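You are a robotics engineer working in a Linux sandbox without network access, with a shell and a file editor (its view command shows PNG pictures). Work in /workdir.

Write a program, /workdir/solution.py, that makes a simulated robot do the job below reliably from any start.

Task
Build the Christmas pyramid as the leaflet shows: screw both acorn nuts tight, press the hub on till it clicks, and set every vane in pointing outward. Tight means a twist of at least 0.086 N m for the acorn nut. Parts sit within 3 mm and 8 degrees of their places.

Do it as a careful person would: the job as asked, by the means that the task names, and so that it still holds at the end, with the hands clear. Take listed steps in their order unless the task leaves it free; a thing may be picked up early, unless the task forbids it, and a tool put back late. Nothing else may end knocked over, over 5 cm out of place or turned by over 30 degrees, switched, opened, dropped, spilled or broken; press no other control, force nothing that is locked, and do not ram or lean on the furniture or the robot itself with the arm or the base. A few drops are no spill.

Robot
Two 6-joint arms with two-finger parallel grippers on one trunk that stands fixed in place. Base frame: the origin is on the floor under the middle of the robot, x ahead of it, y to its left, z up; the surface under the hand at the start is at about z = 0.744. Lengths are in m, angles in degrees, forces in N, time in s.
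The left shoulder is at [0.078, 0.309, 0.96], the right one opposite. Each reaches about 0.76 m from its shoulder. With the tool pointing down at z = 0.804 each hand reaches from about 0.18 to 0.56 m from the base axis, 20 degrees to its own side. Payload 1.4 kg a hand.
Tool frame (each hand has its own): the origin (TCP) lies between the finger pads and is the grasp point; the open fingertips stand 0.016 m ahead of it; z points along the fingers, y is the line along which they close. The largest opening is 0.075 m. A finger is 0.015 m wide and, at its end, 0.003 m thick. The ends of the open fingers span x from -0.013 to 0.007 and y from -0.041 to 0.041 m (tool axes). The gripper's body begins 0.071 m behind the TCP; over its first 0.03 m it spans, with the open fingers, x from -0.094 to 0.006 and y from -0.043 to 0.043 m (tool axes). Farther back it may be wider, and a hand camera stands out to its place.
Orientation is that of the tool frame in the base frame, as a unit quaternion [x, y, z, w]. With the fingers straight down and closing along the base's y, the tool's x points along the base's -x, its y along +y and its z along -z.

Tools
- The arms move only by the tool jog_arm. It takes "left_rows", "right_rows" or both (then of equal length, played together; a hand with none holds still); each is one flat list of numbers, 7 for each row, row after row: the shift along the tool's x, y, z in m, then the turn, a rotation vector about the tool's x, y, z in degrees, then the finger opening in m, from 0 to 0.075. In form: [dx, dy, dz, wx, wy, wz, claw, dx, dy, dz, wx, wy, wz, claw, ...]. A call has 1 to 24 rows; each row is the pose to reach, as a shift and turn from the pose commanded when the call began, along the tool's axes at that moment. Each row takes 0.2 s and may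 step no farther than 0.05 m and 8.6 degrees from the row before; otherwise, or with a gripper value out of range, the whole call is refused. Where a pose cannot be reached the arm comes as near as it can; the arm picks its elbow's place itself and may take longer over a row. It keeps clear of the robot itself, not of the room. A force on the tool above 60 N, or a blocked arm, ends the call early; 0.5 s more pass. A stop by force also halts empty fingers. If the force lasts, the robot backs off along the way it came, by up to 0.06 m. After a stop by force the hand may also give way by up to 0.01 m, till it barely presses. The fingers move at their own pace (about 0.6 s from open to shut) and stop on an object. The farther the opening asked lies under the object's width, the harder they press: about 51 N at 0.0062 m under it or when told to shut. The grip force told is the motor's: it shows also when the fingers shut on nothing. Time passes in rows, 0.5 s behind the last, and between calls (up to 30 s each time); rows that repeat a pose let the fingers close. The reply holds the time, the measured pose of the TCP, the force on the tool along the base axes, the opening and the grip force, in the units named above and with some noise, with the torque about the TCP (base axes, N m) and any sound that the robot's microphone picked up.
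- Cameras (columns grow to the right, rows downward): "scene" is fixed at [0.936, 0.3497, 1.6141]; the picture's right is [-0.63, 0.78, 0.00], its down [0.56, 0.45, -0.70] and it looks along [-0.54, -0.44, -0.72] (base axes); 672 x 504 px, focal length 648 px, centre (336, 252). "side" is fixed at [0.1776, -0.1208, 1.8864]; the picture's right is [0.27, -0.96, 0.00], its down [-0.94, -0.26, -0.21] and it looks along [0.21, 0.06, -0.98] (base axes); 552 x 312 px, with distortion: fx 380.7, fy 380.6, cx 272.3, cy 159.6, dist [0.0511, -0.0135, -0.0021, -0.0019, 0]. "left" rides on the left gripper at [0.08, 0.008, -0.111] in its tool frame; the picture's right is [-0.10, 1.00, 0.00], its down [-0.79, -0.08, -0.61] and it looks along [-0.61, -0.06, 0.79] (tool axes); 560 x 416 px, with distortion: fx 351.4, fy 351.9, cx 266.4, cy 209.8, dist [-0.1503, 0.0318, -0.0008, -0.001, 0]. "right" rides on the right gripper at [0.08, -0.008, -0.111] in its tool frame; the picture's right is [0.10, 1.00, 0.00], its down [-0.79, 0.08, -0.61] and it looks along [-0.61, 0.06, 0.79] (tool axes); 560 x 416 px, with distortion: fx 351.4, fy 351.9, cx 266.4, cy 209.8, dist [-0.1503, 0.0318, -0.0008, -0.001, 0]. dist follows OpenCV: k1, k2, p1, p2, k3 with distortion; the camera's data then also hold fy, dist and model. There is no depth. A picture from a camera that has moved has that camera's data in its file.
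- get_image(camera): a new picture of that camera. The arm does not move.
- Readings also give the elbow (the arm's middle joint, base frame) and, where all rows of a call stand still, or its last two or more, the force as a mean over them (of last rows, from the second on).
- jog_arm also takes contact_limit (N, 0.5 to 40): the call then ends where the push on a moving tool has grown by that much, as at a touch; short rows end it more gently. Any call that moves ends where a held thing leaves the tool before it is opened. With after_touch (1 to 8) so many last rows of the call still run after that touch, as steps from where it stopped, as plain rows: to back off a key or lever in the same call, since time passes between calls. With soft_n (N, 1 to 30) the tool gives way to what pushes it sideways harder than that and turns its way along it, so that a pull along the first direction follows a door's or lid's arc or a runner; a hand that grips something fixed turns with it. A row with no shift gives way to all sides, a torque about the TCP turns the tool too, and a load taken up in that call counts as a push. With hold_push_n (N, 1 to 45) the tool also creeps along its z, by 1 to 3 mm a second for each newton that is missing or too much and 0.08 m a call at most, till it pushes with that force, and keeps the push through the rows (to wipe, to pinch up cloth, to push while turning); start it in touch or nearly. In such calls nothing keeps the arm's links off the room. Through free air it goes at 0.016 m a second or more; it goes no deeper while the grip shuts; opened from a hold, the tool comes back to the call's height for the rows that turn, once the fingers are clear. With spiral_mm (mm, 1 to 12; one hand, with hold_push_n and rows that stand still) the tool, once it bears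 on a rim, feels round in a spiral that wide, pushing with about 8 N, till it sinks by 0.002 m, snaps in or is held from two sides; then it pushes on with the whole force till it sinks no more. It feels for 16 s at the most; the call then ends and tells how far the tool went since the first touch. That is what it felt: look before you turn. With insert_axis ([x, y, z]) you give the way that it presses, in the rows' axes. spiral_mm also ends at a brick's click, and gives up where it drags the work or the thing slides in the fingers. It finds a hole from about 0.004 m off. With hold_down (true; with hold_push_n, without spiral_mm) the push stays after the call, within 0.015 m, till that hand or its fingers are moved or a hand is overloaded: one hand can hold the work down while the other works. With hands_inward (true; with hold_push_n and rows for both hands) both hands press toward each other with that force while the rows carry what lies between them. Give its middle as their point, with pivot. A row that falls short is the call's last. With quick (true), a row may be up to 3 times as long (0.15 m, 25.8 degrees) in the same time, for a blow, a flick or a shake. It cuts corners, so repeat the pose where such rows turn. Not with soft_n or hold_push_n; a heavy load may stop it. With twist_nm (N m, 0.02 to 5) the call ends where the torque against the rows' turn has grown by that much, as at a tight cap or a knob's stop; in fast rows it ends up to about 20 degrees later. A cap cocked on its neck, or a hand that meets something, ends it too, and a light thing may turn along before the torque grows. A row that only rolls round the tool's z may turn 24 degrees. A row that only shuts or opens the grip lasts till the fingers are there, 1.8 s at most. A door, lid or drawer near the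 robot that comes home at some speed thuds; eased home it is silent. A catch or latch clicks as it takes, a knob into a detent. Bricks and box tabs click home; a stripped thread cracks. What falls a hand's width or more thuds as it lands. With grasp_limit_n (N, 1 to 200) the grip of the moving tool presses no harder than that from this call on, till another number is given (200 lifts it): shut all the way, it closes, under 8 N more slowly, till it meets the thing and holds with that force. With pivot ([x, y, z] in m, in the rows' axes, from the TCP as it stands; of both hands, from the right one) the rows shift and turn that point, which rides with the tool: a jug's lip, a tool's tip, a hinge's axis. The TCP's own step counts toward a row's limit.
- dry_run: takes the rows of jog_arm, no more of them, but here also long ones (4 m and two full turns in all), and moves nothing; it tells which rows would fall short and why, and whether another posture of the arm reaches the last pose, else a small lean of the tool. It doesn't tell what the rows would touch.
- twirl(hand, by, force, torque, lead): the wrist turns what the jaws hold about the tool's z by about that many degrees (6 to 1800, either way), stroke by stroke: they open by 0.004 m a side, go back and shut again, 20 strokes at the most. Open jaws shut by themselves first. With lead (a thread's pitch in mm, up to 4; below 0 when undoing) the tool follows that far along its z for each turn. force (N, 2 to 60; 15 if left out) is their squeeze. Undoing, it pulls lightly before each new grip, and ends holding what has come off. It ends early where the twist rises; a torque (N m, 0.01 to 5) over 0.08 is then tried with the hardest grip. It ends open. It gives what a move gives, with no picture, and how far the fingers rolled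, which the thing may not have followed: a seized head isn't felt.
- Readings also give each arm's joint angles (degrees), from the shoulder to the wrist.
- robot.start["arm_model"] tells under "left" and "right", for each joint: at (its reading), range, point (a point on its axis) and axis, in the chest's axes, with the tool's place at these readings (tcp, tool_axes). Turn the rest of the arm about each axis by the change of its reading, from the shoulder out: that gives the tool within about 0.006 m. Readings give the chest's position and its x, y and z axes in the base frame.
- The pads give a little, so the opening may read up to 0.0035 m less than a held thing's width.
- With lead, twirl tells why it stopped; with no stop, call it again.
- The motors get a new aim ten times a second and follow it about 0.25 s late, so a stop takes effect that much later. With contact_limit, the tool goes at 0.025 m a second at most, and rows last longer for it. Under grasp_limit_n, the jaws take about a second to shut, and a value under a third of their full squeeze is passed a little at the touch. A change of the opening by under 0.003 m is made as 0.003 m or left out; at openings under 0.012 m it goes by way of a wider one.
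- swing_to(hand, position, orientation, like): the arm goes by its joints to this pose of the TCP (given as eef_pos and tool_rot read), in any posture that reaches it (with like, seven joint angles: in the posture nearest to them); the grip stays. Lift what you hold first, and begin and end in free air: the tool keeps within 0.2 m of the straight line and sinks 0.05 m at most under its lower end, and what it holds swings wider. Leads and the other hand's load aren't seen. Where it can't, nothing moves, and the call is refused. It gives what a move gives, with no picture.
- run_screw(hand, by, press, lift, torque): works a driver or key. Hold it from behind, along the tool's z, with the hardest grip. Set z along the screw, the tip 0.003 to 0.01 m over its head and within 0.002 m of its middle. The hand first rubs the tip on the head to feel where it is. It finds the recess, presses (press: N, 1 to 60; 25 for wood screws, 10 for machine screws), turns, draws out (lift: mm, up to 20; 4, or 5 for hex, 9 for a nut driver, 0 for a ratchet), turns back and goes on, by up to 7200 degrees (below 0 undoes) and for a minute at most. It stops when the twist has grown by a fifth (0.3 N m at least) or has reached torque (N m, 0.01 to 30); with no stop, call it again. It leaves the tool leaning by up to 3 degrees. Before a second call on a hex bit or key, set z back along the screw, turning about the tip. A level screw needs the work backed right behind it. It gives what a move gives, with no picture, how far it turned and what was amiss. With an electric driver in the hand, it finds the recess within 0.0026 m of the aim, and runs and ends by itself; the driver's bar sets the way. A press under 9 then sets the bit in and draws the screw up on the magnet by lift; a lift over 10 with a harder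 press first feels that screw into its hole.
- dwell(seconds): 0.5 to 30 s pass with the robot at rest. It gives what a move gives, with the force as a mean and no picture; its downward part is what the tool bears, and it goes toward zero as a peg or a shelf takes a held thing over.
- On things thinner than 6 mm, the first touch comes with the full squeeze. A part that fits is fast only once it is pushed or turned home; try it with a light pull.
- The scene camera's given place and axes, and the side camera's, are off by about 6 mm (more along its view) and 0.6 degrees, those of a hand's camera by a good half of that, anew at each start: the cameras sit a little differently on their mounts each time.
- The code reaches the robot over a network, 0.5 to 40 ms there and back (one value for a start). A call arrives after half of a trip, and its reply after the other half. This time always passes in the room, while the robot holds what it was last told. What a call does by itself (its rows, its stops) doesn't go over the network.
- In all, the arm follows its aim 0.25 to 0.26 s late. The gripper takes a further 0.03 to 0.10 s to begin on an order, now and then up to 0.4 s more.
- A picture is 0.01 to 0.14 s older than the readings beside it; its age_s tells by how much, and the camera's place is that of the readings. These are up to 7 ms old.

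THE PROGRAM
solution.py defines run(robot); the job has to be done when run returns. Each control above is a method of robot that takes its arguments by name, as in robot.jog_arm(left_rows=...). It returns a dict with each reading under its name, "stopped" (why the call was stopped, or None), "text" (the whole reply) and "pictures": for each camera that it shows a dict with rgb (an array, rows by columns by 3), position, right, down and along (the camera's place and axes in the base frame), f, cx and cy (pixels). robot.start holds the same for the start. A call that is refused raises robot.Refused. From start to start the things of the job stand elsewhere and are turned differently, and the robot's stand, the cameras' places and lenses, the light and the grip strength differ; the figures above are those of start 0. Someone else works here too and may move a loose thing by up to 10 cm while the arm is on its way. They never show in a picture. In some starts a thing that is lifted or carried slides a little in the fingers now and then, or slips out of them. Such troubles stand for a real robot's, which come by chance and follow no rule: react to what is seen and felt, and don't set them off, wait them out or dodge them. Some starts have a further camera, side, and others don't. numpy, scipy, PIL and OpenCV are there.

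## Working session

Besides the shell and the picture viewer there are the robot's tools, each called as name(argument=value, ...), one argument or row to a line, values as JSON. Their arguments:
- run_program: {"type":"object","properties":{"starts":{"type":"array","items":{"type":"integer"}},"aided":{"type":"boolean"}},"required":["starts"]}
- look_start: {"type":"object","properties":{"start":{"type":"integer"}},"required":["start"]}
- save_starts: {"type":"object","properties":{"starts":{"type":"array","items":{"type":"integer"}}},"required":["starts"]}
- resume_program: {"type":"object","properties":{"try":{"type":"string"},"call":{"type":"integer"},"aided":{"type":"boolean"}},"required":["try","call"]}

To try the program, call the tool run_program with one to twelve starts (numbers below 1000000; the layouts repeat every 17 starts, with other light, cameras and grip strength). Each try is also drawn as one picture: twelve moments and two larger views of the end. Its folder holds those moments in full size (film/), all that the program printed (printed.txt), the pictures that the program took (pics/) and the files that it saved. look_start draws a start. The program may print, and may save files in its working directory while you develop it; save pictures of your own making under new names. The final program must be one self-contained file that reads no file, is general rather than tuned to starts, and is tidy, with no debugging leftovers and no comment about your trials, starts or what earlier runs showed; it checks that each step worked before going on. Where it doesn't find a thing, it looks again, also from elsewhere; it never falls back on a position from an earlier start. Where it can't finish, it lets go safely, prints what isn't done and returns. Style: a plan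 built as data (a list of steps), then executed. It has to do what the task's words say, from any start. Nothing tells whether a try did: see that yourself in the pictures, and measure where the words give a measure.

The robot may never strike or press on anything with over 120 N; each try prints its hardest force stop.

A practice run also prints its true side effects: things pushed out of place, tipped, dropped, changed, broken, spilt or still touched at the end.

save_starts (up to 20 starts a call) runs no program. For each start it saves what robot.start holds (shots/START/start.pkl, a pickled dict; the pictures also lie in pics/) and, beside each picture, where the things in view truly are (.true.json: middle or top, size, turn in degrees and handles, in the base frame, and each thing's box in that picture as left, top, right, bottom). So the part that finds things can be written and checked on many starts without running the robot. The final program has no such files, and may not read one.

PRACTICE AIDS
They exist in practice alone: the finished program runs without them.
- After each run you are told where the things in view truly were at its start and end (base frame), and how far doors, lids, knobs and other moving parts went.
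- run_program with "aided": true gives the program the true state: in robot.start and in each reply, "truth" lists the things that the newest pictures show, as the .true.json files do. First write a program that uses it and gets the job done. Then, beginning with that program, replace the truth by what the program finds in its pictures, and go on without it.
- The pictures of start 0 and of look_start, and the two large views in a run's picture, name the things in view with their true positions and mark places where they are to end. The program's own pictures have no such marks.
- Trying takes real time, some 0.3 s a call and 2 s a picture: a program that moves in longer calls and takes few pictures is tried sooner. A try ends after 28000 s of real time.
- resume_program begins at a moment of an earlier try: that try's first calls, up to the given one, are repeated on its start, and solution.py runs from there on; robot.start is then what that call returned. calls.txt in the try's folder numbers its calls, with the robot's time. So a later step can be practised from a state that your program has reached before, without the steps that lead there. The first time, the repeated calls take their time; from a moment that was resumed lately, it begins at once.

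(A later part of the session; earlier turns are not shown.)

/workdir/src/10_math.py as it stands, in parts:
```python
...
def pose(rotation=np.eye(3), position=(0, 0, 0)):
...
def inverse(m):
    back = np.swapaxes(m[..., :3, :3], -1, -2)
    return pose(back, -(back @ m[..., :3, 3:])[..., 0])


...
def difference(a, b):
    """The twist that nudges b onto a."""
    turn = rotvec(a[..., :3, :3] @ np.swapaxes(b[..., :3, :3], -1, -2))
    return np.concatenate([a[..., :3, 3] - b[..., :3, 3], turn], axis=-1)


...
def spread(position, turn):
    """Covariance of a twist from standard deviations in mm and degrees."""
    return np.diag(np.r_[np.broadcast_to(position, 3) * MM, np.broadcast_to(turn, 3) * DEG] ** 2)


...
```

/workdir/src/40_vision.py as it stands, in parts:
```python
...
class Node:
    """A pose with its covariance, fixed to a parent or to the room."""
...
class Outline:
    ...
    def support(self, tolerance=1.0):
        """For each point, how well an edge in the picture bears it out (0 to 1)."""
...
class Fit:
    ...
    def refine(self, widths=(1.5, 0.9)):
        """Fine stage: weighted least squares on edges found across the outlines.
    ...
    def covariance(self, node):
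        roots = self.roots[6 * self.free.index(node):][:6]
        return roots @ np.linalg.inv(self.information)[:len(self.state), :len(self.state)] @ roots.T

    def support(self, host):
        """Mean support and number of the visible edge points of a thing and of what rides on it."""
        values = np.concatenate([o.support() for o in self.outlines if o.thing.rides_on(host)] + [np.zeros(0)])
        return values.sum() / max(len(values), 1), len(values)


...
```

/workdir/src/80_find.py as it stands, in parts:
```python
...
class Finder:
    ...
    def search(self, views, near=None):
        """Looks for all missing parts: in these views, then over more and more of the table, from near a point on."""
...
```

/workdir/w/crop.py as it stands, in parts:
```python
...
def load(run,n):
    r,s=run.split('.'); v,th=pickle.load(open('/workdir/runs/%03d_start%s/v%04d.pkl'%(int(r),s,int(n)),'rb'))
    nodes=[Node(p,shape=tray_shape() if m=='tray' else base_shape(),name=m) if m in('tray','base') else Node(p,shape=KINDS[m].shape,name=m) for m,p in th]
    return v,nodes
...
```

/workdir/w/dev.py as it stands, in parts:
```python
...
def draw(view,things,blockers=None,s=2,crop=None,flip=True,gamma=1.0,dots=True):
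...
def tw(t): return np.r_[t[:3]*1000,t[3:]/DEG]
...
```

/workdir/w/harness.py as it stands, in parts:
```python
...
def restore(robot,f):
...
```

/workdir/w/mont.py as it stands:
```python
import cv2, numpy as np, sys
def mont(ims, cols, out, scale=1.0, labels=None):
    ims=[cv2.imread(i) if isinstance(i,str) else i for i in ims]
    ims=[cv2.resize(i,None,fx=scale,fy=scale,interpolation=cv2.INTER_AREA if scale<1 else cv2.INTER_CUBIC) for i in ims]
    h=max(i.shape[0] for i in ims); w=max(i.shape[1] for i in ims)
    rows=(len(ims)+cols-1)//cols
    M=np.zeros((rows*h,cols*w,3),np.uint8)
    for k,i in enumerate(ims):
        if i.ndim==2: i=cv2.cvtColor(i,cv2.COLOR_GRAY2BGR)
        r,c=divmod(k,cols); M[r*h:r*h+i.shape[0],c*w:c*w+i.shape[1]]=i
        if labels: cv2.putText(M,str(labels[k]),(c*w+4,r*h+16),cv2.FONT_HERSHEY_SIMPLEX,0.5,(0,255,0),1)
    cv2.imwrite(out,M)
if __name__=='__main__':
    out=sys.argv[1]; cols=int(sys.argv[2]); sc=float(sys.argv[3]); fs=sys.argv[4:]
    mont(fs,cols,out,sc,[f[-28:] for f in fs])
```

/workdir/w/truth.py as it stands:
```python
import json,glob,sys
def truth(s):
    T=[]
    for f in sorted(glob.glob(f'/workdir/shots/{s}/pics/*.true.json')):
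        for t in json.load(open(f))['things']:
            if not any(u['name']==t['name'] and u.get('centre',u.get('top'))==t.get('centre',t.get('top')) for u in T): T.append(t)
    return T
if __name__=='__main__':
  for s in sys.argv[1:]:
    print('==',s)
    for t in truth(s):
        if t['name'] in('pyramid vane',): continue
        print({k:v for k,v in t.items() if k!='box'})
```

```bash
cd /workdir && cat src/40_vision.py
```

```text
# ---------------------------------------------------------------------------
# Seeing: shapes are laid over the edges in a picture.
# ---------------------------------------------------------------------------

class Node:
    """A pose with its covariance, fixed to a parent or to the room."""

    def __init__(self, local, cov=None, parent=None, shape=None, name=""):
        self.local, self.parent, self.shape, self.name = local, parent, shape, name
        self.cov = np.zeros((6, 6)) if cov is None else cov
        self.margin = -0.3 * MM

    @property
    def pose(self):
        return self.local if self.parent is None else self.parent.pose @ self.local

    @property
    def position(self):
        return self.pose[:3, 3]

    @property
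    def axis(self):
        return self.pose[:3, 2]

    @property
    def middle(self):
        return apply(self.pose, self.shape.centre)

    def rides_on(self, other):
        return self is other or (self.parent is not None and self.parent.rides_on(other))

    def fix_to(self, parent):
        self.local = self.pose if parent is None else inverse(parent.pose) @ self.pose
        self.parent = parent


class View:
    """One picture and the node of the camera that took it."""

    BINS = 12

    def __init__(self, picture, camera, blockers=()):
        self.camera, self.blockers, self.hand = camera, list(blockers), None
        self.rgb = np.asarray(picture["rgb"], np.float32)
        self.size = np.array(self.rgb.shape[1::-1])
        self.focal = np.array([picture["f"], picture.get("fy", picture["f"])], float)
        self.centre = np.array([picture["cx"], picture["cy"]], float) - 0.5
        self.lens = np.asarray(picture.get("dist", np.zeros(5)), float)
        red, green, blue = np.moveaxis(self.rgb, -1, 0)
        channels = np.dstack([(red + 2 * green + blue) / 4, red - green, (red + green) / 2 - blue])
        self.channels = cv2.GaussianBlur(channels, (0, 0), 0.6)
        self._find_edges(cv2.GaussianBlur(channels, (0, 0), 1.0))

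    def _find_edges(self, channels):
        gx, gy = (cv2.Sobel(channels, cv2.CV_32F, *order, scale=1 / 8) for order in ((1, 0), (0, 1)))
        xx, xy, yy = (np.sum(a * b, axis=2) for a, b in ((gx, gx), (gx, gy), (gy, gy)))
        strength = np.sqrt((xx + yy + np.hypot(xx - yy, 2 * xy)) / 2)
        angle = np.arctan2(2 * xy, xx - yy) / 2
        self.noise = max(float(np.percentile(strength, 35)), 0.5)
        v, u = np.indices(strength.shape, np.float32)
        ahead, behind = (cv2.remap(strength, u + s * np.cos(angle), v + s * np.sin(angle), cv2.INTER_LINEAR)
                         for s in (1, -1))
        ridge = (strength >= ahead) & (strength > behind) & (strength > 1.0 + 2.2 * self.noise)
        offset = ((ahead - behind)[ridge] / (2 * (2 * strength - ahead - behind)[ridge] + 1e-6))
        self.edge_angle = angle[ridge]
        self.edge_cell = np.argwhere(ridge)
        self.edge_pixel = self.edge_cell[:, ::-1] + offset[:, None] * np.c_[np.cos(angle[ridge]), np.sin(angle[ridge])]
        self.edge_weight = strength[ridge] / (strength[ridge] + 2.5)
        self._nearest = None

    @property
    def nearest(self):
        """For each direction and pixel, the number of the nearest edge point that runs that way."""
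        if self._nearest is None:
            self._nearest = np.zeros((self.BINS,) + self.rgb.shape[:2], np.int32)
            for k in range(self.BINS):
                chosen = np.flatnonzero(np.abs(wrapped(self.edge_angle - k * np.pi / self.BINS, np.pi)) < 19 * DEG)
                if len(chosen):
                    empty = np.ones(self.rgb.shape[:2], np.uint8)
                    empty[tuple(self.edge_cell[chosen].T)] = 0
                    labels = cv2.distanceTransformWithLabels(empty, cv2.DIST_L2, 5, labelType=cv2.DIST_LABEL_PIXEL)[1]
                    self._nearest[k] = chosen[np.clip(labels - 1, 0, len(chosen) - 1)]
        return self._nearest

    def pixels(self, points):
        """Where points appear, and whether that is inside the picture."""
        seen = apply(inverse(self.camera.pose), points)
        flat = np.clip(seen[..., :2] / np.maximum(seen[..., 2:], 1e-3), -2, 2)
        x, y = flat[..., 0], flat[..., 1]
        k1, k2, p1, p2, k3 = self.lens
        r2 = x * x + y * y
        gain = 1 + r2 * (k1 + r2 * (k2 + r2 * k3))
        bent = np.stack([x * gain + 2 * p1 * x * y + p2 * (r2 + 2 * x * x),
                         y * gain + 2 * p2 * x * y + p1 * (r2 + 2 * y * y)], axis=-1)
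        pixels = bent * self.focal + self.centre
        inside = (seen[..., 2] > 0.03) & (r2 < 1.8) & np.all((pixels > 3) & (pixels < self.size - 4), axis=-1)
        return pixels, inside

    def rays(self, pixels):
        matrix = np.array([[self.focal[0], 0, self.centre[0]], [0, self.focal[1], self.centre[1]], [0, 0, 1]])
        flat = cv2.undistortPoints(np.asarray(pixels, float).reshape(-1, 1, 2), matrix, self.lens)[:, 0]
        return unit(np.c_[flat, np.ones(len(flat))]) @ self.camera.pose[:3, :3].T

    def visible(self, points, blockers):
        result = self.pixels(points)[1]
        for node in blockers:
            if result.any():
                back = inverse(node.pose)
                result[result] = ~node.shape.blocks(apply(back, self.camera.position),
                                                    apply(back, points[result]), node.margin)
        return result

    def painted(self, paint):
        """How much each pixel looks red, or green (0 to 1)."""
        logs = np.log(cv2.GaussianBlur(self.rgb, (0, 0), 1.2) + 8)
        cast = np.median(logs[::4, ::4] - logs[::4, ::4, 1:2], axis=(0, 1))
        red, green, blue = np.moveaxis(logs - 0.7 * cast, -1, 0)
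        if paint == "red":
            return np.clip((red - green - np.maximum(green - blue, 0) - 0.25) / 0.25, 0, 1)
        return np.clip((green - np.maximum(red, blue - 0.05) - 0.04) / 0.12, 0, 1)

    def ringed(self, mask, radius, level):
        """How fully each pixel is ringed by edges, at a radius measured on the given level."""
        chosen = mask[tuple(self.edge_cell.T)] > 0
        pixels, angles, height = self.edge_pixel[chosen], self.edge_angle[chosen], self.camera.position[2] - level
        maps = np.zeros((self.size[1] // 4 + 1, self.size[0] // 4 + 1, 3))
        if chosen.any():
            rays = self.rays(pixels)
            points = self.camera.position + rays * height / -rays[:, 2:]
            along = np.cross(np.cross(rays, self.rays(pixels + np.c_[-np.sin(angles), np.cos(angles)])), Z)
            terms = np.c_[np.ones(len(angles)), np.cos(2 * angles), np.sin(2 * angles)] * self.edge_weight[chosen, None] ** 3
            for side in (-radius, radius):
                votes, inside = self.pixels(points + side * unit(np.cross(along, Z)))
                np.add.at(maps, tuple(votes[inside, ::-1].T.astype(int) // 4), terms[inside])
        size = radius * self.focal[0] / height
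        maps = cv2.resize(cv2.GaussianBlur(maps, (0, 0), size / 13), None, fx=4, fy=4)
        return (maps[..., 0] - norm(maps[..., 1:])) * size / 50

    def bins(self, angles):
        return np.round(angles / np.pi * self.BINS).astype(int) % self.BINS

    def strokes(self, points, tangents):
        """Where edges in the room appear, whether that is inside the picture, and the bins of their directions."""
        pixels, inside = self.pixels(points)
        return pixels, inside, self.bins(heading(self.pixels(points + 1e-4 * tangents)[0] - pixels) + np.pi / 2)

    def matches(self, points, tangents, width):
        """How near edges in the room come to edges in the picture that run their way (0 to 1)."""
        pixels, inside, bins = self.strokes(points, tangents)
        cell = np.clip(np.round(pixels).astype(int), 0, self.size - 1)
        edge = self.nearest[bins, cell[..., 1], cell[..., 0]]
        return inside * self.edge_weight[edge] / (1 + (norm(self.edge_pixel[edge] - pixels) / width) ** 2 / 3) ** 2

    def novelty(self, things, width):
        """By direction, how near each pixel is to an edge that neither these things nor the robot account for."""
        known = np.zeros((self.BINS,) + self.rgb.shape[:2], bool)
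        for thing in things:
            outline = Outline(self, thing, things, 1.0)
            pixels, normals, _ = outline.projected()
            known[(self.bins(heading(normals)), *np.round(pixels).astype(int).T[::-1])] = True
        novel = ~maximum_filter(known, (3, 5, 5), mode="wrap")[(self.bins(self.edge_angle), *self.edge_cell.T)]
        novel &= self.visible(self.camera.position + 0.2 * self.rays(self.edge_pixel), self.blockers)
        empty = np.ones(known.shape, np.uint8)
        for step in (-1, 0, 1):
            chosen = novel & (self.edge_weight > 0.6)
            empty[((self.bins(self.edge_angle[chosen]) + step) % self.BINS, *self.edge_cell[chosen].T)] = 0
        distances = np.array([cv2.distanceTransform(layer, cv2.DIST_L2, 5) for layer in empty])
        return 1 / (1 + (np.minimum(distances, 99) / width) ** 2 / 3) ** 2

    def crossings(self, pixels, normals, reach=5):
        """Offsets along the normals, and weights, of the clearest edges near each pixel."""
        steps = np.arange(-reach - 1, reach + 1.1, 0.5)
        along = np.c_[-normals[:, 1], normals[:, 0]]
        profile = 0
        for side in (-1.5, -0.5, 0.5, 1.5):
            grid = ((pixels + side * along)[:, None] + normals[:, None] * steps[:, None]).astype(np.float32)
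            profile = profile + cv2.remap(self.channels, grid, None, cv2.INTER_CUBIC, borderMode=cv2.BORDER_REPLICATE) / 4
        slope = norm(profile[:, 2:] - profile[:, :-2])
        before, here, after = slope[:, :-2], slope[:, 1:-1], slope[:, 2:]
        around = cv2.dilate(slope, np.ones((1, 13), np.uint8))[:, 1:-1]
        peak = (here >= before) & (here > after) & (here > 0.22 * around)
        excess = np.maximum(here - 2.2 * self.noise, 0) * peak
        weights = excess / (excess + 2.0)
        offsets = steps[2:-2] + np.clip(0.25 * (after - before) / (2 * here - before - after + 1e-6), -0.3, 0.3)
        best = np.argsort(-weights, axis=1)[:, :3]
        return np.take_along_axis(offsets, best, 1), np.take_along_axis(weights, best, 1)


class Outline:
    """The edge points of one thing that one view should show."""

    def __init__(self, view, thing, blockers, spacing=3.0):
        self.view, self.thing = view, thing
        eye = apply(inverse(thing.pose), view.camera.position)
        spacing *= max(1.0, (thing.shape.radius / 0.09) ** 0.6)
        points, tangents = thing.shape.edges(eye, spacing * norm(eye - thing.shape.centre) / view.focal[0])
        keep = view.visible(apply(thing.pose, points), [thing])
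        self.whole = len(points) - np.sum(view.pixels(apply(thing.pose, points))[1] & ~keep)
        keep[keep] = view.visible(apply(thing.pose, points[keep]), [b for b in blockers + view.blockers if b is not thing])
        self.points, self.tangents = points[keep], tangents[keep]

    def projected(self, free=()):
        """Pixels, edge normals, and how the pixels move with a twist of each free node."""
        view, where = self.view, self.thing.pose
        points = apply(where, self.points)
        probes = view.pixels(points + np.vstack([np.zeros(3), np.eye(3) * 1e-5])[:, None])[0]
        gradient = np.moveaxis(probes[1:] - probes[0], 0, 2) / 1e-5
        along = unit(np.einsum("nij,nj->ni", gradient, self.tangents @ where[:3, :3].T))
        motion = np.zeros((len(points), 2, 6 * len(free)))
        for k, node in enumerate(free):
            sign = int(self.thing.rides_on(node)) - int(view.camera.rides_on(node))
            if sign:
                axes = sign * (np.eye(3) if node.parent is None else node.parent.pose[:3, :3])
                motion[:, :, 6 * k:6 * k + 3] = gradient @ axes
                motion[:, :, 6 * k + 3:6 * k + 6] = np.cross((points - node.position)[:, None], gradient) @ axes
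        return probes[0], np.c_[-along[:, 1], along[:, 0]], motion

    def support(self, tolerance=1.0):
        """For each point, how well an edge in the picture bears it out (0 to 1)."""
        if not len(self.points):
            return np.zeros(0)
        pixels, normals, _ = self.projected()
        offsets, weights = self.view.crossings(pixels, normals, reach=3)
        return np.max(weights * np.exp(-0.5 * (offsets / tolerance) ** 2), axis=1)


class Fit:
    """Moves free nodes, as far as their covariances allow, till the things' outlines lie on edges."""

    EDGE_SIGMA, SLACK, CHANCE = 1.3, 0.5, 0.35

    def __init__(self, views, things, free, blockers):
        self.views, self.things, self.free, self.blockers = views, things, free, blockers
        self.priors = [node.local for node in free]
        self.roots = np.zeros((6 * len(free),) * 2)
        for k, node in enumerate(free):
            values, vectors = np.linalg.eigh(node.cov)
            self.roots[6 * k:6 * k + 6, 6 * k:6 * k + 6] = vectors * np.sqrt(np.maximum(values, 0))
        self.state = np.zeros(6 * len(free))
        self.information = np.eye(len(self.state))
        self.count, self.quality, self.outlines = 0, 0.0, []

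    def place(self, state):
        self.state = state
        for node, prior, twist in zip(self.free, self.priors, (self.roots @ state).reshape(-1, 6)):
            node.local = nudged(prior, twist)

    def undo(self):
        self.place(0 * self.state)

    def trace(self):
        outlines = (Outline(view, thing, self.blockers) for view in self.views for thing in self.things)
        self.outlines = [outline for outline in outlines if len(outline.points) > 2]
        return bool(self.outlines)

    def search(self, tries=60, width=6.0):
        """Coarse stage: pulls many starts onto the nearest edges and keeps the best."""
        if not self.trace():
            return self
        rng = np.random.default_rng(0)
        states = self.state + rng.normal(size=(tries, len(self.state))) * np.linspace(0, 1.7, tries)[:, None] ** 0.5
        stride = 1 + sum(len(outline.points) for outline in self.outlines) // 400
        groups = []
        for outline in self.outlines:
            pixels, normals, motion = (a[::stride] for a in outline.projected(self.free))
            groups.append((outline.view, pixels, normals, motion @ self.roots, outline.view.bins(heading(normals))))
        slopes = np.vstack([np.einsum("ni,nik->nk", group[2], group[3]) for group in groups])
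        for sigma in np.r_[np.geomspace(width, 1.2, 8), 1.2]:
            gaps, weights = [], []
            for view, pixels, normals, motion, bins in groups:
                moved = pixels + np.moveaxis(motion @ (states - self.state).T, 2, 0)
                cell = np.clip(np.round(moved).astype(int), 0, view.size - 1)
                edge = view.nearest[bins, cell[..., 1], cell[..., 0]]
                offset = view.edge_pixel[edge] - moved
                gaps.append(np.sum(offset * normals, axis=2))
                miss = (0.7 * gaps[-1] ** 2 + 0.3 * np.sum(offset ** 2, axis=2)) / sigma ** 2
                weights.append(view.edge_weight[edge] / (1 + miss / 3) ** 2)
            gaps, weights = np.hstack(gaps), np.hstack(weights)
            scores = weights.sum(axis=1) * stride - 0.6 * np.sum(states ** 2, axis=1)
            weights = weights * stride / (sigma * self.EDGE_SIGMA) ** 2
            matrices = (slopes.T * weights[:, None]) @ slopes + np.eye(len(self.state))
            states = states + np.linalg.solve(matrices, ((weights * gaps) @ slopes - states)[..., None])[..., 0]
        self.place(states[np.argmax(scores)])
        return self

    def refine(self, widths=(1.5, 0.9)):
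        """Fine stage: weighted least squares on edges found across the outlines.

        Blur, glare and play put each outline a little off, so each may also shift and swell by itself.
        """
        self.count, self.quality = 0, 0.0
        for width in widths:
            if not self.trace():
                return self
            slopes, slacks, crossings = [], [], []
            for outline in self.outlines:
                pixels, normals, motion = outline.projected(self.free)
                spokes = pixels - pixels.mean(axis=0)
                slopes.append(np.einsum("ni,nik->nk", normals, motion) @ self.roots)
                slacks.append(self.SLACK * np.c_[normals, np.sum(normals * spokes, axis=1) / norm(spokes).mean()])
                crossings.append(outline.view.crossings(pixels, normals))
            slopes, (offsets, strengths) = np.c_[np.vstack(slopes), block_diag(*slacks)], np.hstack(crossings)
            state = start = np.r_[self.state, np.zeros(3 * len(slacks))]
            for sigma in np.geomspace(width, 0.7, 6):
                gaps = offsets - (slopes @ (state - start))[:, None]
                likely = strengths * np.exp(-0.5 * (gaps / sigma) ** 2)
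                shares = likely / (likely.sum(axis=1, keepdims=True) + 0.25) / self.EDGE_SIGMA ** 2
                self.information = (slopes.T * shares.sum(axis=1)) @ slopes + np.eye(len(state))
                state = state + np.linalg.solve(self.information, np.sum(shares * gaps, axis=1) @ slopes - state)
            self.place(state[:len(self.state)])
            self.count = len(gaps)
            self.quality = float(np.mean(np.max(strengths * np.exp(-0.5 * gaps ** 2), axis=1)))
        return self

    @property
    def evidence(self):
        """How many more edge points are borne out than chance would give."""
        return (self.quality - self.CHANCE) * self.count

    def covariance(self, node):
        roots = self.roots[6 * self.free.index(node):][:6]
        return roots @ np.linalg.inv(self.information)[:len(self.state), :len(self.state)] @ roots.T

    def support(self, host):
        """Mean support and number of the visible edge points of a thing and of what rides on it."""
        values = np.concatenate([o.support() for o in self.outlines if o.thing.rides_on(host)] + [np.zeros(0)])
        return values.sum() / max(len(values), 1), len(values)


def camera_pose(picture):
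    axes = np.array([picture["right"], picture["down"], picture["along"]], float).T
    return pose(Rotation.from_matrix(axes).as_matrix(), picture["position"])
```

```bash
cd /workdir && cat w/dbg.py w/stub_full.py solution.py; ls runs/042*77*/ | head -30; cat w/sub.py
```

```text
from harness import *
import harness
T0=time.time(); CUR=[None]
def hooks():
    sys.stdout=open('log.txt','w',buffering=1)
    L=Bench.look
    def look(s,hand):
        b=hand.pose; q0=hand.joints; b0=s.base.pose; su=[p for p in s.parts if p.sure]; v=L(s,hand); v.n=s.robot.n; d=tw(difference(hand.pose,b)); e=tw(difference(s.base.pose,b0))[[0,1,5]]
        print('  look',s.robot.n,hand.side[0],'q %.2f'%v.quality,np.round(d,1),'base',np.round(e,1),'LOOK?' if v.quality<.5 else '',*['DOUBT '+p.name for p in su if not p.sure],*(['creep',np.round((hand.joints-q0)/DEG,2)] if abs(hand.joints-q0).max()>.1*DEG else [])); return v
    Bench.look=look
    M=Bench.measure
    def measure(s,part,views,*a,**k):
        b=part.local; f=M(s,part,views,*a,**k); who=sys._getframe(1).f_code.co_name
        if who!='fitted' and not(who=='still_there' and part.seat is None and(f.quality>.5 or f.count<20)): print('  %s'%who,part.name,'q %.2f'%f.quality,f.count,np.round(tw(difference(part.local,b)),1),*(['%.2f/%d'%(o.support().mean(),len(o.points)) for o in f.outlines] if len(views)>1 else []))
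        if who=='pick': snap(s,views[-1])
        return f
    Bench.measure=measure
    F=Bench.follow
    def follow(s,part,views):
        b=part.local; r=F(s,part,views)
        if part in s.parts: print('  follow',part.name,np.round(tw(difference(part.local,b)),1),np.round(part.local[:3,3]/MM,1))
        for v in views: snap(s,v)
        return r
    Bench.follow=follow
    def wrap(cls,name,before=None,after=None):
        f=getattr(cls,name)
        def g(s,*a,**k):
            if before: before(s,*a,**k)
            r=f(s,*a,**k)
            if after: after(r,s,*a,**k)
            return r
        setattr(cls,name,g)
    kp=lambda b,p:'%s %s tilt %.0f'%(p.name,np.round(apply(inverse(b.kit.pose),p.position)/MM),p.tilt/DEG)
    wrap(Finder,'examine',after=lambda r,s,*a:r[0]>.42 and print('  examine %.2f'%r[0],kp(s.bench,r[1])))
    wrap(Finder,'inspect',lambda s,p,*a:print(' inspect',kp(s.bench,p)),lambda r,s,p,*a:[snap(s.bench,v) for v in r])
    wrap(Finder,'spot',after=lambda r,s,V:[snap(s.bench,v) for v in V])
    def ch(s,p,c):
        who=sys._getframe(2).f_code.co_name; i=np.unravel_index(np.argmin(c),c.shape)
        if who!='pick': print(' choose',who,p.name,'LR'[i[0]],'pose',i[1],'grip',i[2],'yaw',p.kind.yaws[i[3]],'lean',LEANS[i[4]],'cost %.1f'%c.min())
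    wrap(Handler,'cheapest',ch)
    wrap(Handler,'squeeze',after=lambda r,s,p,f:st(s.hold.hand,'  grip %d %s'%(s.bench.robot.n,np.round(tw(difference(s.hold.hand.pose,p.pose@s.hold.tool)),1))))
    wrap(Handler,'poise',after=lambda r,s,t:print('  poised',s.bench.robot.n,np.round(tw(difference(s.hold.hand.held.pose,t@s.hold.hand.held.local)),1)))
    wrap(Handler,'lower',after=lambda r,s,t,*a:st(s.hold.hand,'  lowered %d %s %s'%(s.bench.robot.n,r,np.round(tw(difference(s.hold.hand.pose,t)),1))))
    wrap(Handler,'put_down',lambda s,w:print(' put_down',np.round(apply(inverse(s.bench.kit.pose),w[:3,3])/MM),np.round(w[:3,2],2)))
    def si(r,p,seat,*a):
        d=tw(difference(p.pose,p.home(seat)))
        if norm(d[:3])<25 and(not r or a): print('  sits' if r else '  SITS NOT',np.round(d,1))
    wrap(Part,'sits_in',after=si)
    def fo(r,h,path,free=False,**k):
        who=sys._getframe(2).f_code.co_name
        if who=='twist' or 'twist_nm' in k: st(h,'  %s %d j6 %.1f'%(who,h.robot.n,h.joints[5]/DEG))
    wrap(Hand,'follow',after=fo)
    def step(J,stp,attempt):
        n=J.bench.robot.n; print('==',stp.action,stp.name,'attempt',attempt,'call',n,'t %.0f'%max(h.reply['t'] for h in J.bench.hands),'wall %.0f cpu %.0f'%(time.time()-T0,time.process_time()))
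        pickle.dump((J.bench,J.results),open(f'ck_{n}.pkl','wb'))
    for n in('set_in','screw_tight','press_home','check'): wrap(Job,n,step)
    wrap(Handler,'watch',after=lambda r,s,t:print('  watch',s.bench.robot.n,len(s.watchers),'angle %.0f dist %.0f'%(angle_between(*[s.hold.hand.held.position-h.camera.position for h in s.bench.hands])/DEG,norm(s.hold.hand.held.position-s.watchers[0].camera.position)/MM)))
def full(robot,limit=99):
    hooks(); mp=sol.make_plan; sol.make_plan=lambda:mp()[:limit]
    try: sol.run(Rob(robot))
    except Exception: traceback.print_exc(file=sys.stdout)
    print('END wall %.0f cpu %.0f'%(time.time()-T0,time.process_time()))
def resume(robot,f,limit=99):
    hooks(); b,k=restore(robot,f); J=mkjob(b); J.results=k; J.plan=J.plan[:len(k)+limit]
    try:
        for h in b.hands: h.note(robot.start)
        J.carry_out(); print('undone',J.undone())
    except Exception: traceback.print_exc(file=sys.stdout)
    print('END wall %.0f cpu %.0f'%(time.time()-T0,time.process_time())); return J
def trace():
    S=Hand.send
    def send(s,commands,**k):
        r=S(s,commands,**k); d=tw(difference(s.arm.forward(s.joints),s.command))
        print('   >',s.robot.n,s.side[0],sys._getframe(3).f_code.co_name,len(commands),np.round(s.joints/DEG).astype(int),np.round((commands[-1]-s.joints)/DEG,1),np.round(d[:3],1),'A' if s.adrift else ''); return r
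    Hand.send=send
def drops(odds,seed=0,most=1):
    """practice only: opens the fingers somewhere along a carry"""
    rng=np.random.default_rng(seed); F=Hand.follow; G=Rob.__getattr__; plan=[None]
    def follow(s,path,free=False,**k):
        p=s.held
        if p is not None and 'travel' in [sys._getframe(i).f_code.co_name for i in(1,2)] and len(path)>6 and getattr(p,'drops',0)<most and rng.random()<odds.get(p.name,0):
            p.drops=getattr(p,'drops',0)+1; plan[0]=int(rng.integers(0,min(int(len(path)*.7),18)))
        return F(s,path,free,**k)
    Hand.follow=follow
    def ga(s,k):
        f=G(s,k)
        if k!='jog_arm': return f
        def g(**kw):
            if plan[0] is None: return f(**kw)
            key=[a for a in kw if a.endswith('_rows')][0]; R=np.array(kw[key]).reshape(-1,7); n=min(plan[0],len(R)-1); plan[0]=None
            R=R[:n+3]; R[n:,6]=.075; kw[key]=R.ravel().tolist(); r=f(**kw); r['stopped']='x'; r['text']+=' left the tool'; print('  FORCED DROP row',n); return r
        return g
    Rob.__getattr__=ga
import sys; sys.path.insert(0,'/workdir/w')
import dbg
def run(robot): dbg.full(robot)
import sys; sys.path.insert(0,'/workdir/w')
import dbg
def run(robot):
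    dbg.drops({'vane':.45,'pillar':.4,'beam':.3,'hub':.4,'nut':.25,'carousel':.3,'angel':.2,'spruce':.2,'tea light':.1},int(robot.start['left_eef_pos'][0]*1e4))
    dbg.full(robot)
calls.txt
ck_105.pkl
ck_149.pkl
ck_172.pkl
ck_196.pkl
ck_220.pkl
ck_244.pkl
ck_26.pkl
ck_268.pkl
ck_293.pkl
ck_317.pkl
ck_341.pkl
ck_366.pkl
ck_81.pkl
film
film.png
log.txt
o0010.jpg
o0012.jpg
o0014.jpg
o0016.jpg
o0018.jpg
o0030.jpg
o0032.jpg
o0035.jpg
o0037.jpg
o0039.jpg
o0041.jpg
o0044.jpg
o0046.jpg
import glob
def sub(f,a,b,n=1):
    f=glob.glob(f'/workdir/src/{f}*')[0] if isinstance(f,int) else f
    s=open(f).read(); assert a in s,(f,a); open(f,'w').write(s.replace(a,b) if n==0 else s.replace(a,b,n))
def block(f,a,z,b):
    f=glob.glob(f'/workdir/src/{f}*')[0] if isinstance(f,int) else f
    s=open(f).read(); i=s.index(a); j=s.index(z,i+1) if z else len(s); open(f,'w').write(s[:i]+b+s[j:])
```

```bash
cd /workdir && cat w/harness.py; W=150 bash w/s.sh 42 77 100 200 | head -90; cat w/s.sh
```

```text
"""dev harness: builds sol.py from src, wraps the robot, checkpoints"""
import glob,sys,os,pickle,time,json,types,traceback
sys.path.insert(0,'/workdir/w')
sol=types.ModuleType('sol'); sys.modules['sol']=sol
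for _f in sorted(glob.glob('/workdir/src/*.py')): exec(compile(open(_f).read(),_f,'exec'),sol.__dict__)
from sol import *
from truth import truth
from mont import mont
np.set_printoptions(suppress=True,precision=2,linewidth=200)
_s=open('/workdir/w/dev.py').read(); exec(_s[_s.index('def draw'):])
def kitpose(T):
    g=lambda n:np.array([t['centre'] for t in T if n in t['name']])
    v=g('vane');p=g('pillar');b=g('beam'); u=p.mean(0)-v.mean(0); a=np.arctan2(u[1],u[0])-np.arctan2(0.59,0.112)
    R=rot(a*Z); return pose(R,np.vstack([v,p,b]).mean(0)-R@np.array([(-23.9*6+88*2-160)/9+1,(-260*6+660)/9,(25.7*6+73*2+13)/9])*MM)
REAL=[None]
class Rob:
    def __init__(s,r): REAL[0]=r; s.n=0
    def __getstate__(s): return dict(n=s.n)
    def __setstate__(s,d): s.__dict__.update(d)
    def __getattr__(s,k):
        a=getattr(REAL[0],k)
        if k in('start','Refused'): return a
        def f(**kw):
            s.n+=1; r=a(**kw)
            odd=[l for l in r.get('text','').split('\n') if l and not l.startswith(('left_','right_','chest','t:','left joints allow','right joints allow'))]
            if odd and k!='get_image': print('  !!',s.n,k,odd)
            return r
        return f
def _vs(v): d=dict(v.__dict__); return dict(picture=dict(rgb=v.rgb.astype(np.uint8),f=v.focal[0],fy=v.focal[1],cx=v.centre[0]+.5,cy=v.centre[1]+.5,dist=v.lens),camera=v.camera,blockers=v.blockers,quality=d.get('quality',0))
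def _vl(v,d): View.__init__(v,d['picture'],d['camera'],d['blockers']); v.quality=d['quality']
View.__getstate__=_vs; View.__setstate__=_vl
def ck(obj,n): pickle.dump(obj,open(f'ck_{n}.pkl','wb')); print('CHECKPOINT',n)
def hook_look():
    L=Bench.look
    def look(s,hand,*a,**k):
        b=hand.pose; b0=s.base.pose; v=L(s,hand,*a,**k); print('  look',s.robot.n,hand.side,'q %.2f'%v.quality,tw(difference(hand.pose,b)),'base',tw(difference(s.base.pose,b0))[[0,1,5]]); v.n=s.robot.n; return v
    Bench.look=look
    M=Bench.measure
    def measure(s,part,views,*a,**k):
        b=part.local; f=M(s,part,views,*a,**k); print('  measure',part.name,'q %.2f'%f.quality,f.count,tw(difference(part.local,b))); snap(s,views[-1]); return f
    Bench.measure=measure
def snap(b,v,tag=''):
    n=getattr(v,'n',0); th=[b.tray,b.base]+b.parts
    cv2.imwrite(f'o{n:04d}{tag}.jpg',draw(v,th,s=1.5,gamma=.8),[1,90])
    pickle.dump((v,[(t.name,t.pose) for t in th]),open(f'v{n:04d}{tag}.pkl','wb'))
def seed(b,T,extra=()):
    K=b.kit.local=kitpose(T); c=spread(1,1)
    add=lambda n,w:b.parts.append(Part(n,w,c))
    add('beam',K@shift(np.array(BATTENS)*MM))
    for p in RACK_PEGS: add('vane',K@shift(np.array(p)*MM))
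    for p in STAND_HOLES: add('pillar',K@shift(np.array(p)*MM))
    for t in T:
        for n in('tea light','angel','spruce','carousel'):
            if n in t['name']: add(n,pose(rot(Z*(t['yaw']+90)*DEG),[*t['centre'][:2],K[2,3]-.012*(t['foot_top_z'][0]<K[2,3]-.006)]))
    for n,p,y in extra: add(n,K@shift(np.array(p)*MM)@spin(y*DEG))
def st(h,tag=''): print(tag,'w %.1f'%(h.width/MM),'g',h.reply[h.side+'_grip_force'],'F',h.force,'T',h.torque)
class _Any:
    def __new__(c,*a): return object.__new__(c)
class _U(pickle.Unpickler):
    def find_class(s,m,n): return _Any if n in('Kind','Grip','Hold','Robot') else super().find_class(m,n)
def fixarm(h):
    a=h.arm; wrist=apply(a.tool,a.wrist); outward=np.cross(a.axes[1],Z); bulge=a.shoulder+a.links[0]+a.links[1]*0.16*np.exp(76j*DEG)
    a.bones=[(0,a.foot),(1,a.points[1]),(2,a.points[2]),(2,a.foot+bulge.real*outward+bulge.imag*Z),(3,a.points[3]),(3,wrist),(3,wrist+0.072*a.axes[4]*np.sign(a.axes[4]@outward))]
    L=norm(np.diff(a.skeleton(h.joints),axis=0))/MM
    h.links=[Shape([Turned([(0.6*r,-r),(r,-0.4*r),(r,l+0.4*r),(0.6*r,l+r)])]) for r,l in zip(LINK_RADII,L)]
def restore(robot,f):
    REAL[0]=robot; o=_U(open('/workdir/runs/'+f,'rb')).load(); b=o[0] if isinstance(o,tuple) else o.bench
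    for p in b.parts: q=Part(p.name,p.local); p.kind,p.shape,p.dots=q.kind,q.shape,q.dots; [setattr(p,k,v) for k,v in q.__dict__.items() if not hasattr(p,k)]
    if not isinstance(b.trunk.shape.drawn[0],Line): b.trunk.local=at(8 if 'start48' not in f else 0,0,4)
    b.trunk.shape=TRUNK_SHAPE; b.base.shape=base_shape(); b.tray.shape=tray_shape()
    b.hands[0].partner,b.hands[1].partner=b.hands[::-1]
    for h in b.hands:
        fixarm(h); h.clicked=getattr(h,'clicked',False); h.update_nodes(); h.berth=pose(DOWN, h.arm.foot * [1, 1.35, 1] + [0.21, 0, 0.08]); h.parked_nodes=h.nodes(h.solve(h.berth)[0])
    return o
def hook_follow():
    F=Hand.follow
    def follow(s,path,free=False,**k):
        q0,b0=s.joints,s.drag.copy(); r=F(s,path,free,**k)
        if free and r:
            with open('moves.pkl','ab') as f: pickle.dump(dict(side=s.side,q0=q0,aim=path[-1],q=s.joints,bias=b0,lead=s.lead,n=len(path),over=s.overhang(s.joints),held=s.held and s.held.name,J=s.arm.jacobian(s.joints),last=path[-1]-path[max(len(path)-3,0)]),f)
        return r
    Hand.follow=follow

def mkjob(b):
    J=Job.__new__(Job); J.bench=b; J.planner=Planner(b); J.finder=Finder(b,J.planner); J.handler=Handler(b,J.planner); J.plan=make_plan(); J.results={}; return J
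#!/bin/bash
# s.sh RUN START from to : compact log by call number
awk -v a=$3 -v b=$4 '/^==/{split($0,x,"call "); n=x[2]+0} /^  (look|grip|watch|poised|lowered|twist|screw_tight|!!|set_in|carry_out) [0-9]/{n=$2+0} n>=a&&n<=b' runs/$1_start$2/log.txt | awk '/^  sight/{if(p){print;p=0}else p=1;next}{print}' | grep -v "${X:-zzzz}" | sed -E 's/ g [0-9].*//; s/ +/ /g; s/\[ /[/g; s/ \]/]/g; s/(-?0)\.([] ])/0\2/g; s/ wall.*//' | cut -c1-${W:-100}awk: fatal: cannot open file `runs/42_start77/log.txt' for reading: No such file or directory
```

```bash
cd /workdir && W=150 bash w/s.sh 042 77 100 200 | head -90; ls runs/042_start77/v01[4-7]*; grep -n "" runs/042_start77/calls.txt | sed -n 155,166p | cut -c1-200
```

```text
 look 100 r q 0.72 [-0.3 0.2 0.1 0 -0.1 0] base [0.2 1.5 0] 
 look 101 l q 0.61 [-0.1 1.1 -0.4 -0.2 -0.1 -0.1] base [0.4 -1.2 0] 
 follow carousel [-0.2 0.1 -0.3 -1.3 1.1 -2.4] [-0.1 -0.1 20.9]
 sight spruce q 0.64 188 [-0.8 0.3 1.2 -0.3 -1.6 0.8] 0.76/43 0.53/145
 sits [0.6 -0.3 0.2 -0.5 -2.9 0.1]
 look 104 r q 0.75 [0.3 0.3 0 0 0.1 0] base [-1.5 0.6 0.1] 
 look 105 l q 0.67 [4.8 -0.8 -1.2 0.2 0 0.2] base [0.2 -0.2 0] 
 follow carousel [0.5 0 0 1.1 -1.1 -0.2] [0.4 -0.1 21.]
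 still_there spruce q 0.77 176 [-0.2 -0.4 0.1 -0.8 0.3 0] 0.78/57 0.77/119
== set in angel attempt 0 call 105 t 242
 choose take angel L pose 0 grip 0 yaw 0 lean -180 cost inf
 choose take angel L pose 0 grip 0 yaw 0 lean -100 cost 0.6
 choose stopover angel L pose 38 grip 0 yaw 180 lean 68 cost 5.1
 look 109 l q 0.75 [-0.5 -3. 0.2 -0.1 0.1 -0.1] base [0 0 0] 
 pick angel q 0.77 157 [-0.6 0.5 0.1 -0.2 -0.1 0.2]
 grip 112 [-1.8 -0.1 -1.3 0.1 0.3 0.2] w 22.9
 put_down [-77. 134. 3.] [0.29 0 0.96]
 look 116 l q 0.72 [1.4 1.8 0.2 0.2 0 0.2] base [0.9 0.2 -0.1] 
 sight angel q 0.66 138 [-1.1 1.4 1.2 -1.9 2. 8.3]
 inspect angel [-77. 134. 3.] tilt 17
 look 124 r q 0.80 [2.1 0 0.2 -0.1 -0.1 0.3] base [0.4 -1.5 0.1] 
 look 126 r q 0.75 [-0.3 -0.4 0 0 0 -0.1] base [-0.6 0.6 -0.2] 
 examine 0.76 angel [-80 132. 1.] tilt 0
 choose take angel R pose 0 grip 0 yaw 180 lean -7 cost 1.6
 look 129 r q 0.75 [-1.1 0.3 0.2 0.2 0.1 0] base [0.2 -0.4 0] 
 pick angel q 0.79 85 [0.4 -0.3 0 0.1 0.1 0]
 grip 132 [-0.1 0.4 0.5 0.1 -0.3 0] w 23.7
 watch 136 2 angle 59 dist 318
 look 137 l q 0.74 [-0.1 0.8 -0.1 -0.1 -0.1 0] base [0.3 -0.1 0] 
 look 138 r q 0.71 [1.3 1.5 -1.1 0 0.5 0.1] base [-0.3 0.6 0] 
 follow carousel [0 0.1 0 0.1 -0.1 -0.8] [0.4 0 20.9]
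 sight angel q 0.78 145 [0.7 -0.5 -0.7 5.4 -0.4 1.1] 0.76/51 0.77/94
 poised 141 [-0.5 0.4 -2. 0.1 0.1 -0.1]
 lowered 143 True [0.1 -0.7 0.2 -0.3 0 -0.1] w 23.6
 look 144 l q 0.74 [0 0 0 0 0 0] base [1. -0.8 0.1] 
 look 145 r q 0.72 [1. -0.5 1.2 -0.1 -0.2 -0.3] base [-1. 1.1 0.2] 
 follow carousel [-0.1 0 0 0 -0.2 2.7] [0.3 -0.1 20.9]
 sight angel q 0.78 116 [-0.4 0 -0.1 0.3 -0.4 0.1] 0.80/32 0.70/84
 sits [0.1 -1. 1.5 -0.5 0.1 0]
 look 148 l q 0.74 [0 0 0 0 0 0] base [1.1 -1. -0.4] 
 look 149 r q 0.73 [-0.2 1.7 -1.2 0 0 0.2] base [-1.2 0.5 0.2] 
 follow carousel [-0.3 0 0.1 0.1 0 0.6] [0 -0.1 21.]
 still_there angel q 0.69 149 [-0.2 -0.1 -0.3 0.2 0 0] 0.77/56 0.65/93
== set in tea light attempt 0 call 149 t 356
 choose take tea light R pose 0 grip 0 yaw 165 lean 14 cost 1.5
 look 154 r q 0.84 [0.5 -1.9 0.8 -0.1 -0.2 0] base [-0.2 0.8 0] 
 pick tea light q 0.76 128 [-0.3 -0.4 -0.4 -0.5 0.2 -0.1]
 grip 157 [1.6 1.1 2.1 0.3 -0.4 0.1] w 36.6
 watch 162 2 angle 77 dist 400
 look 163 l q 0.71 [0.7 0.2 0.7 0.1 -0.1 0] base [0.1 -0.3 0] 
 look 164 r q 0.62 [-1.8 0.2 -7.4 -0.4 1. 0] base [15. 0.5 0.1] 
 sight tea light q 0.79 139 [-2.3 0.6 1.7 -1. -1.6 0.6] 0.58/36 0.78/103
set in tea light: the tea light cannot be set down as it is held
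 put_down [-136. 150 0] [0 0.01 1.]
 look 169 r q 0.81 [1.5 -0.6 5.7 0.2 -0.8 0] base [-13.4 -1.1 0] 
 sight tea light q 0.87 101 [-0.6 0 -0.2 0.3 -1.2 -0.1]
== set in tea light attempt 1 call 172 t 423
 inspect tea light [-136. 150 0] tilt 1
 look 174 r q 0.80 [-1.7 0.2 -1.9 0 0.2 0.2] base [0.2 -1.2 -0.2] 
 look 176 r q 0.82 [1.9 0.4 1. 0.1 -0.4 -0.2] base [-1. 1.5 -0.1] 
 examine 0.73 tea light [-137. 150 1.] tilt 0
 choose take tea light R pose 0 grip 0 yaw 330 lean 14 cost 1.6
 look 178 r q 0.75 [-1.2 -0.4 -1. 0 0.4 0.2] base [0.2 -0.5 0.1] 
 pick tea light q 0.72 131 [-0.1 0.4 0.1 -0.2 -0.6 -0.2]
 grip 181 [1.7 2. 2.7 -0.1 -0.1 0.1] w 36.4
 watch 186 2 angle 56 dist 397
 look 187 l q 0.71 [-0.4 -0.4 0.2 0 0 -0.1] base [-0.2 0 0.1] 
 look 188 r q 0.64 [-0.7 2.2 -7.6 -0.4 0.5 0.1] base [15.3 1. -0.3] 
 sight tea light q 0.70 150 [0.5 0.4 3.3 -1.1 0.8 0.6] 0.43/37 0.73/113
set in tea light: the tea light cannot be set down as it is held
 put_down [-138. 150 1.] [-0.01 0 1.]
 look 193 r q 0.76 [1.1 -2.3 6.9 0.3 -0.4 -0.1] base [-14.6 -1.5 0.1] 
 sight tea light q 0.87 111 [-1. 0.1 1.5 0.8 -1.1 -0.1]
== set in tea light attempt 2 call 196 t 483
 inspect tea light [-138. 150 1.] tilt 1
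 look 198 r q 0.80 [-1.2 0 -1.7 0 0.1 0.1] base [0.4 -0.3 0.3] 
 look 200 r q 0.82 [1.7 0.7 1.1 0.2 -0.4 -0.1] base [-1. 1.3 -0.3] 
 examine 0.73 tea light [-137. 150 1.] tilt 0
 choose take tea light R pose 0 grip 0 yaw 330 lean 14 cost 1.6
runs/042_start77/v0144.pkl
runs/042_start77/v0145.pkl
runs/042_start77/v0148.pkl
runs/042_start77/v0149.pkl
runs/042_start77/v0154.pkl
runs/042_start77/v0163.pkl
runs/042_start77/v0164.pkl
runs/042_start77/v0169.pkl
runs/042_start77/v0174.pkl
runs/042_start77/v0176.pkl
runs/042_start77/v0178.pkl
155:155 378.8 s jog_arm
156:156 380.1 s jog_arm
157:157 382.1 s jog_arm
158:158 384.2 s jog_arm
159:159 389.8 s jog_arm
160:160 392.1 s jog_arm
161:161 397.5 s jog_arm
162:162 399.1 s jog_arm
163:163 399.1 s get_image
164:164 399.5 s get_image
165:165 405.8 s jog_arm
166:166 407.3 s jog_arm
```

```bash
cd /workdir/w && export OMP_NUM_THREADS=1 OPENBLAS_NUM_THREADS=1 && cat > t64.py <<'E'
from harness import *
b,_=restore(None,'042_start77/ck_149.pkl')
for n0,n in((163,164),(187,188)):
    v0,P0=pickle.load(open(f'/workdir/runs/042_start77/v{n0:04d}.pkl','rb'))
    v,P=pickle.load(open(f'/workdir/runs/042_start77/v{n:04d}.pkl','rb'))
    th=[b.tray,b.base]+b.parts
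    N=[Node(p,shape=t.shape,name=t.name) for t,(nm,p) in zip(th,P0)]
    c0=v.camera.pose; v.camera=Node(c0,spread(12,2))
    marks=[x for x,t in zip(N,th) if t.name in('tray','base','carousel','angel','spruce','pillar','beam','vane')]
    f=Fit([v],marks,[v.camera],N).search(600,20).search(60,5).refine()
    print(n,f.quality,f.count,tw(difference(v.camera.pose,c0)),[(o.thing.name,len(o.points),round(o.support().mean(),2)) for o in f.outlines])
    h=b.hands[1]; print('tool',tw(difference(v.camera.pose@inverse(h.eye),c0@inverse(h.eye))), np.sqrt(np.diag(f.covariance(v.camera)))/np.r_[[MM]*3,[DEG]*3])
    cv2.imwrite(f'a{n}.png',draw(v,N,s=1.5,gamma=.8))
E
python t64.py; python -c "
import cv2,numpy as np
cv2.imwrite('a.png',np.hstack([cv2.imread('a164.png'),cv2.imread('a188.png')]))"
```

```text
164 0.6564503649372361 1246 [ 0.42  0.69 -0.3  -0.17  0.15 -0.01] [('tray', 163, np.float64(0.16)), ('base', 246, np.float64(0.8)), ('pillar', 69, np.float64(0.4)), ('pillar', 22, np.float64(0.08)), ('carousel', 532, np.float64(0.71)), ('spruce', 72, np.float64(0.73)), ('angel', 142, np.float64(0.75))]
tool [ 0.18  0.41 -0.72 -0.17  0.15 -0.01] [0.19 0.25 0.3  0.06 0.05 0.06]
188 0.5417045019470054 1166 [ 0.47  0.49 -0.04 -0.13  0.17 -0.07] [('tray', 103, np.float64(0.05)), ('base', 292, np.float64(0.65)), ('vane', 41, np.float64(0.49)), ('carousel', 579, np.float64(0.62)), ('angel', 151, np.float64(0.1))]
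tool [ 0.2   0.14 -0.37 -0.13  0.17 -0.07] [0.23 0.29 0.22 0.07 0.08 0.1 ]
```

View /workdir/w/a.png

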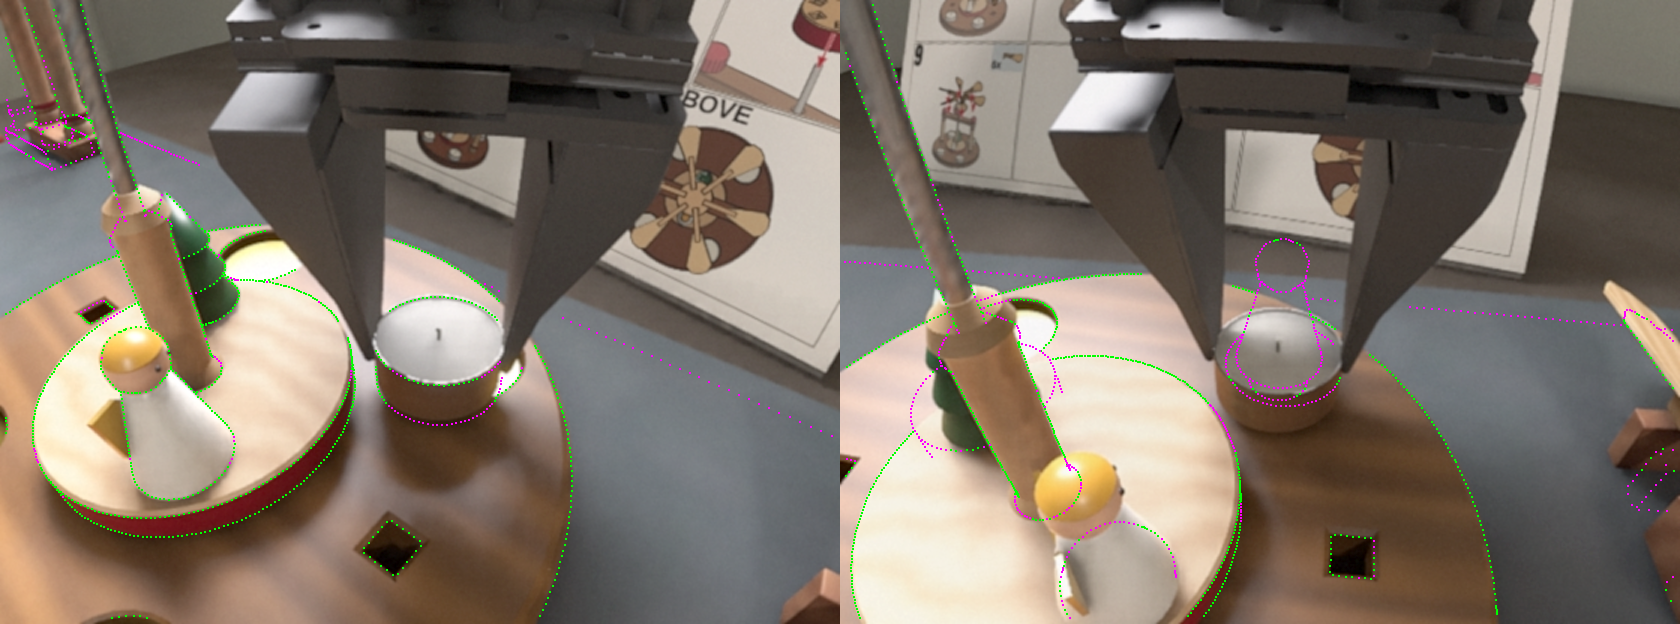

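```bash
cd /workdir/w && export OMP_NUM_THREADS=1 OPENBLAS_NUM_THREADS=1 && sed -i 's/((163,164),(187,188))/((154,164),(154,188))/' t64.py && python t64.py; python -c "
import cv2,numpy as np
cv2.imwrite('a.png',cv2.resize(np.hstack([cv2.imread('a164.png'),cv2.imread('a188.png')]),None,fx=.8,fy=.8,interpolation=cv2.INTER_AREA))"
```

```text
164 0.6995090216174884 1429 [-14.58  -0.16  -0.79   0.11   0.07   0.16] [('tray', 193, np.float64(0.6)), ('base', 356, np.float64(0.57)), ('pillar', 75, np.float64(0.67)), ('pillar', 50, np.float64(0.65)), ('carousel', 541, np.float64(0.7)), ('spruce', 72, np.float64(0.77)), ('angel', 142, np.float64(0.72))]
tool [-14.85   0.29  -0.8    0.11   0.07   0.16] [0.15 0.22 0.23 0.04 0.05 0.04]
188 0.684039293287222 1338 [-15.77   0.3   -0.22  -0.06   0.08   0.02] [('tray', 147, np.float64(0.68)), ('base', 351, np.float64(0.59)), ('vane', 62, np.float64(0.79)), ('carousel', 565, np.float64(0.68)), ('spruce', 73, np.float64(0.75)), ('angel', 140, np.float64(0.63))]
tool [-15.9    0.24  -0.37  -0.06   0.08   0.02] [0.15 0.19 0.18 0.05 0.06 0.07]
```

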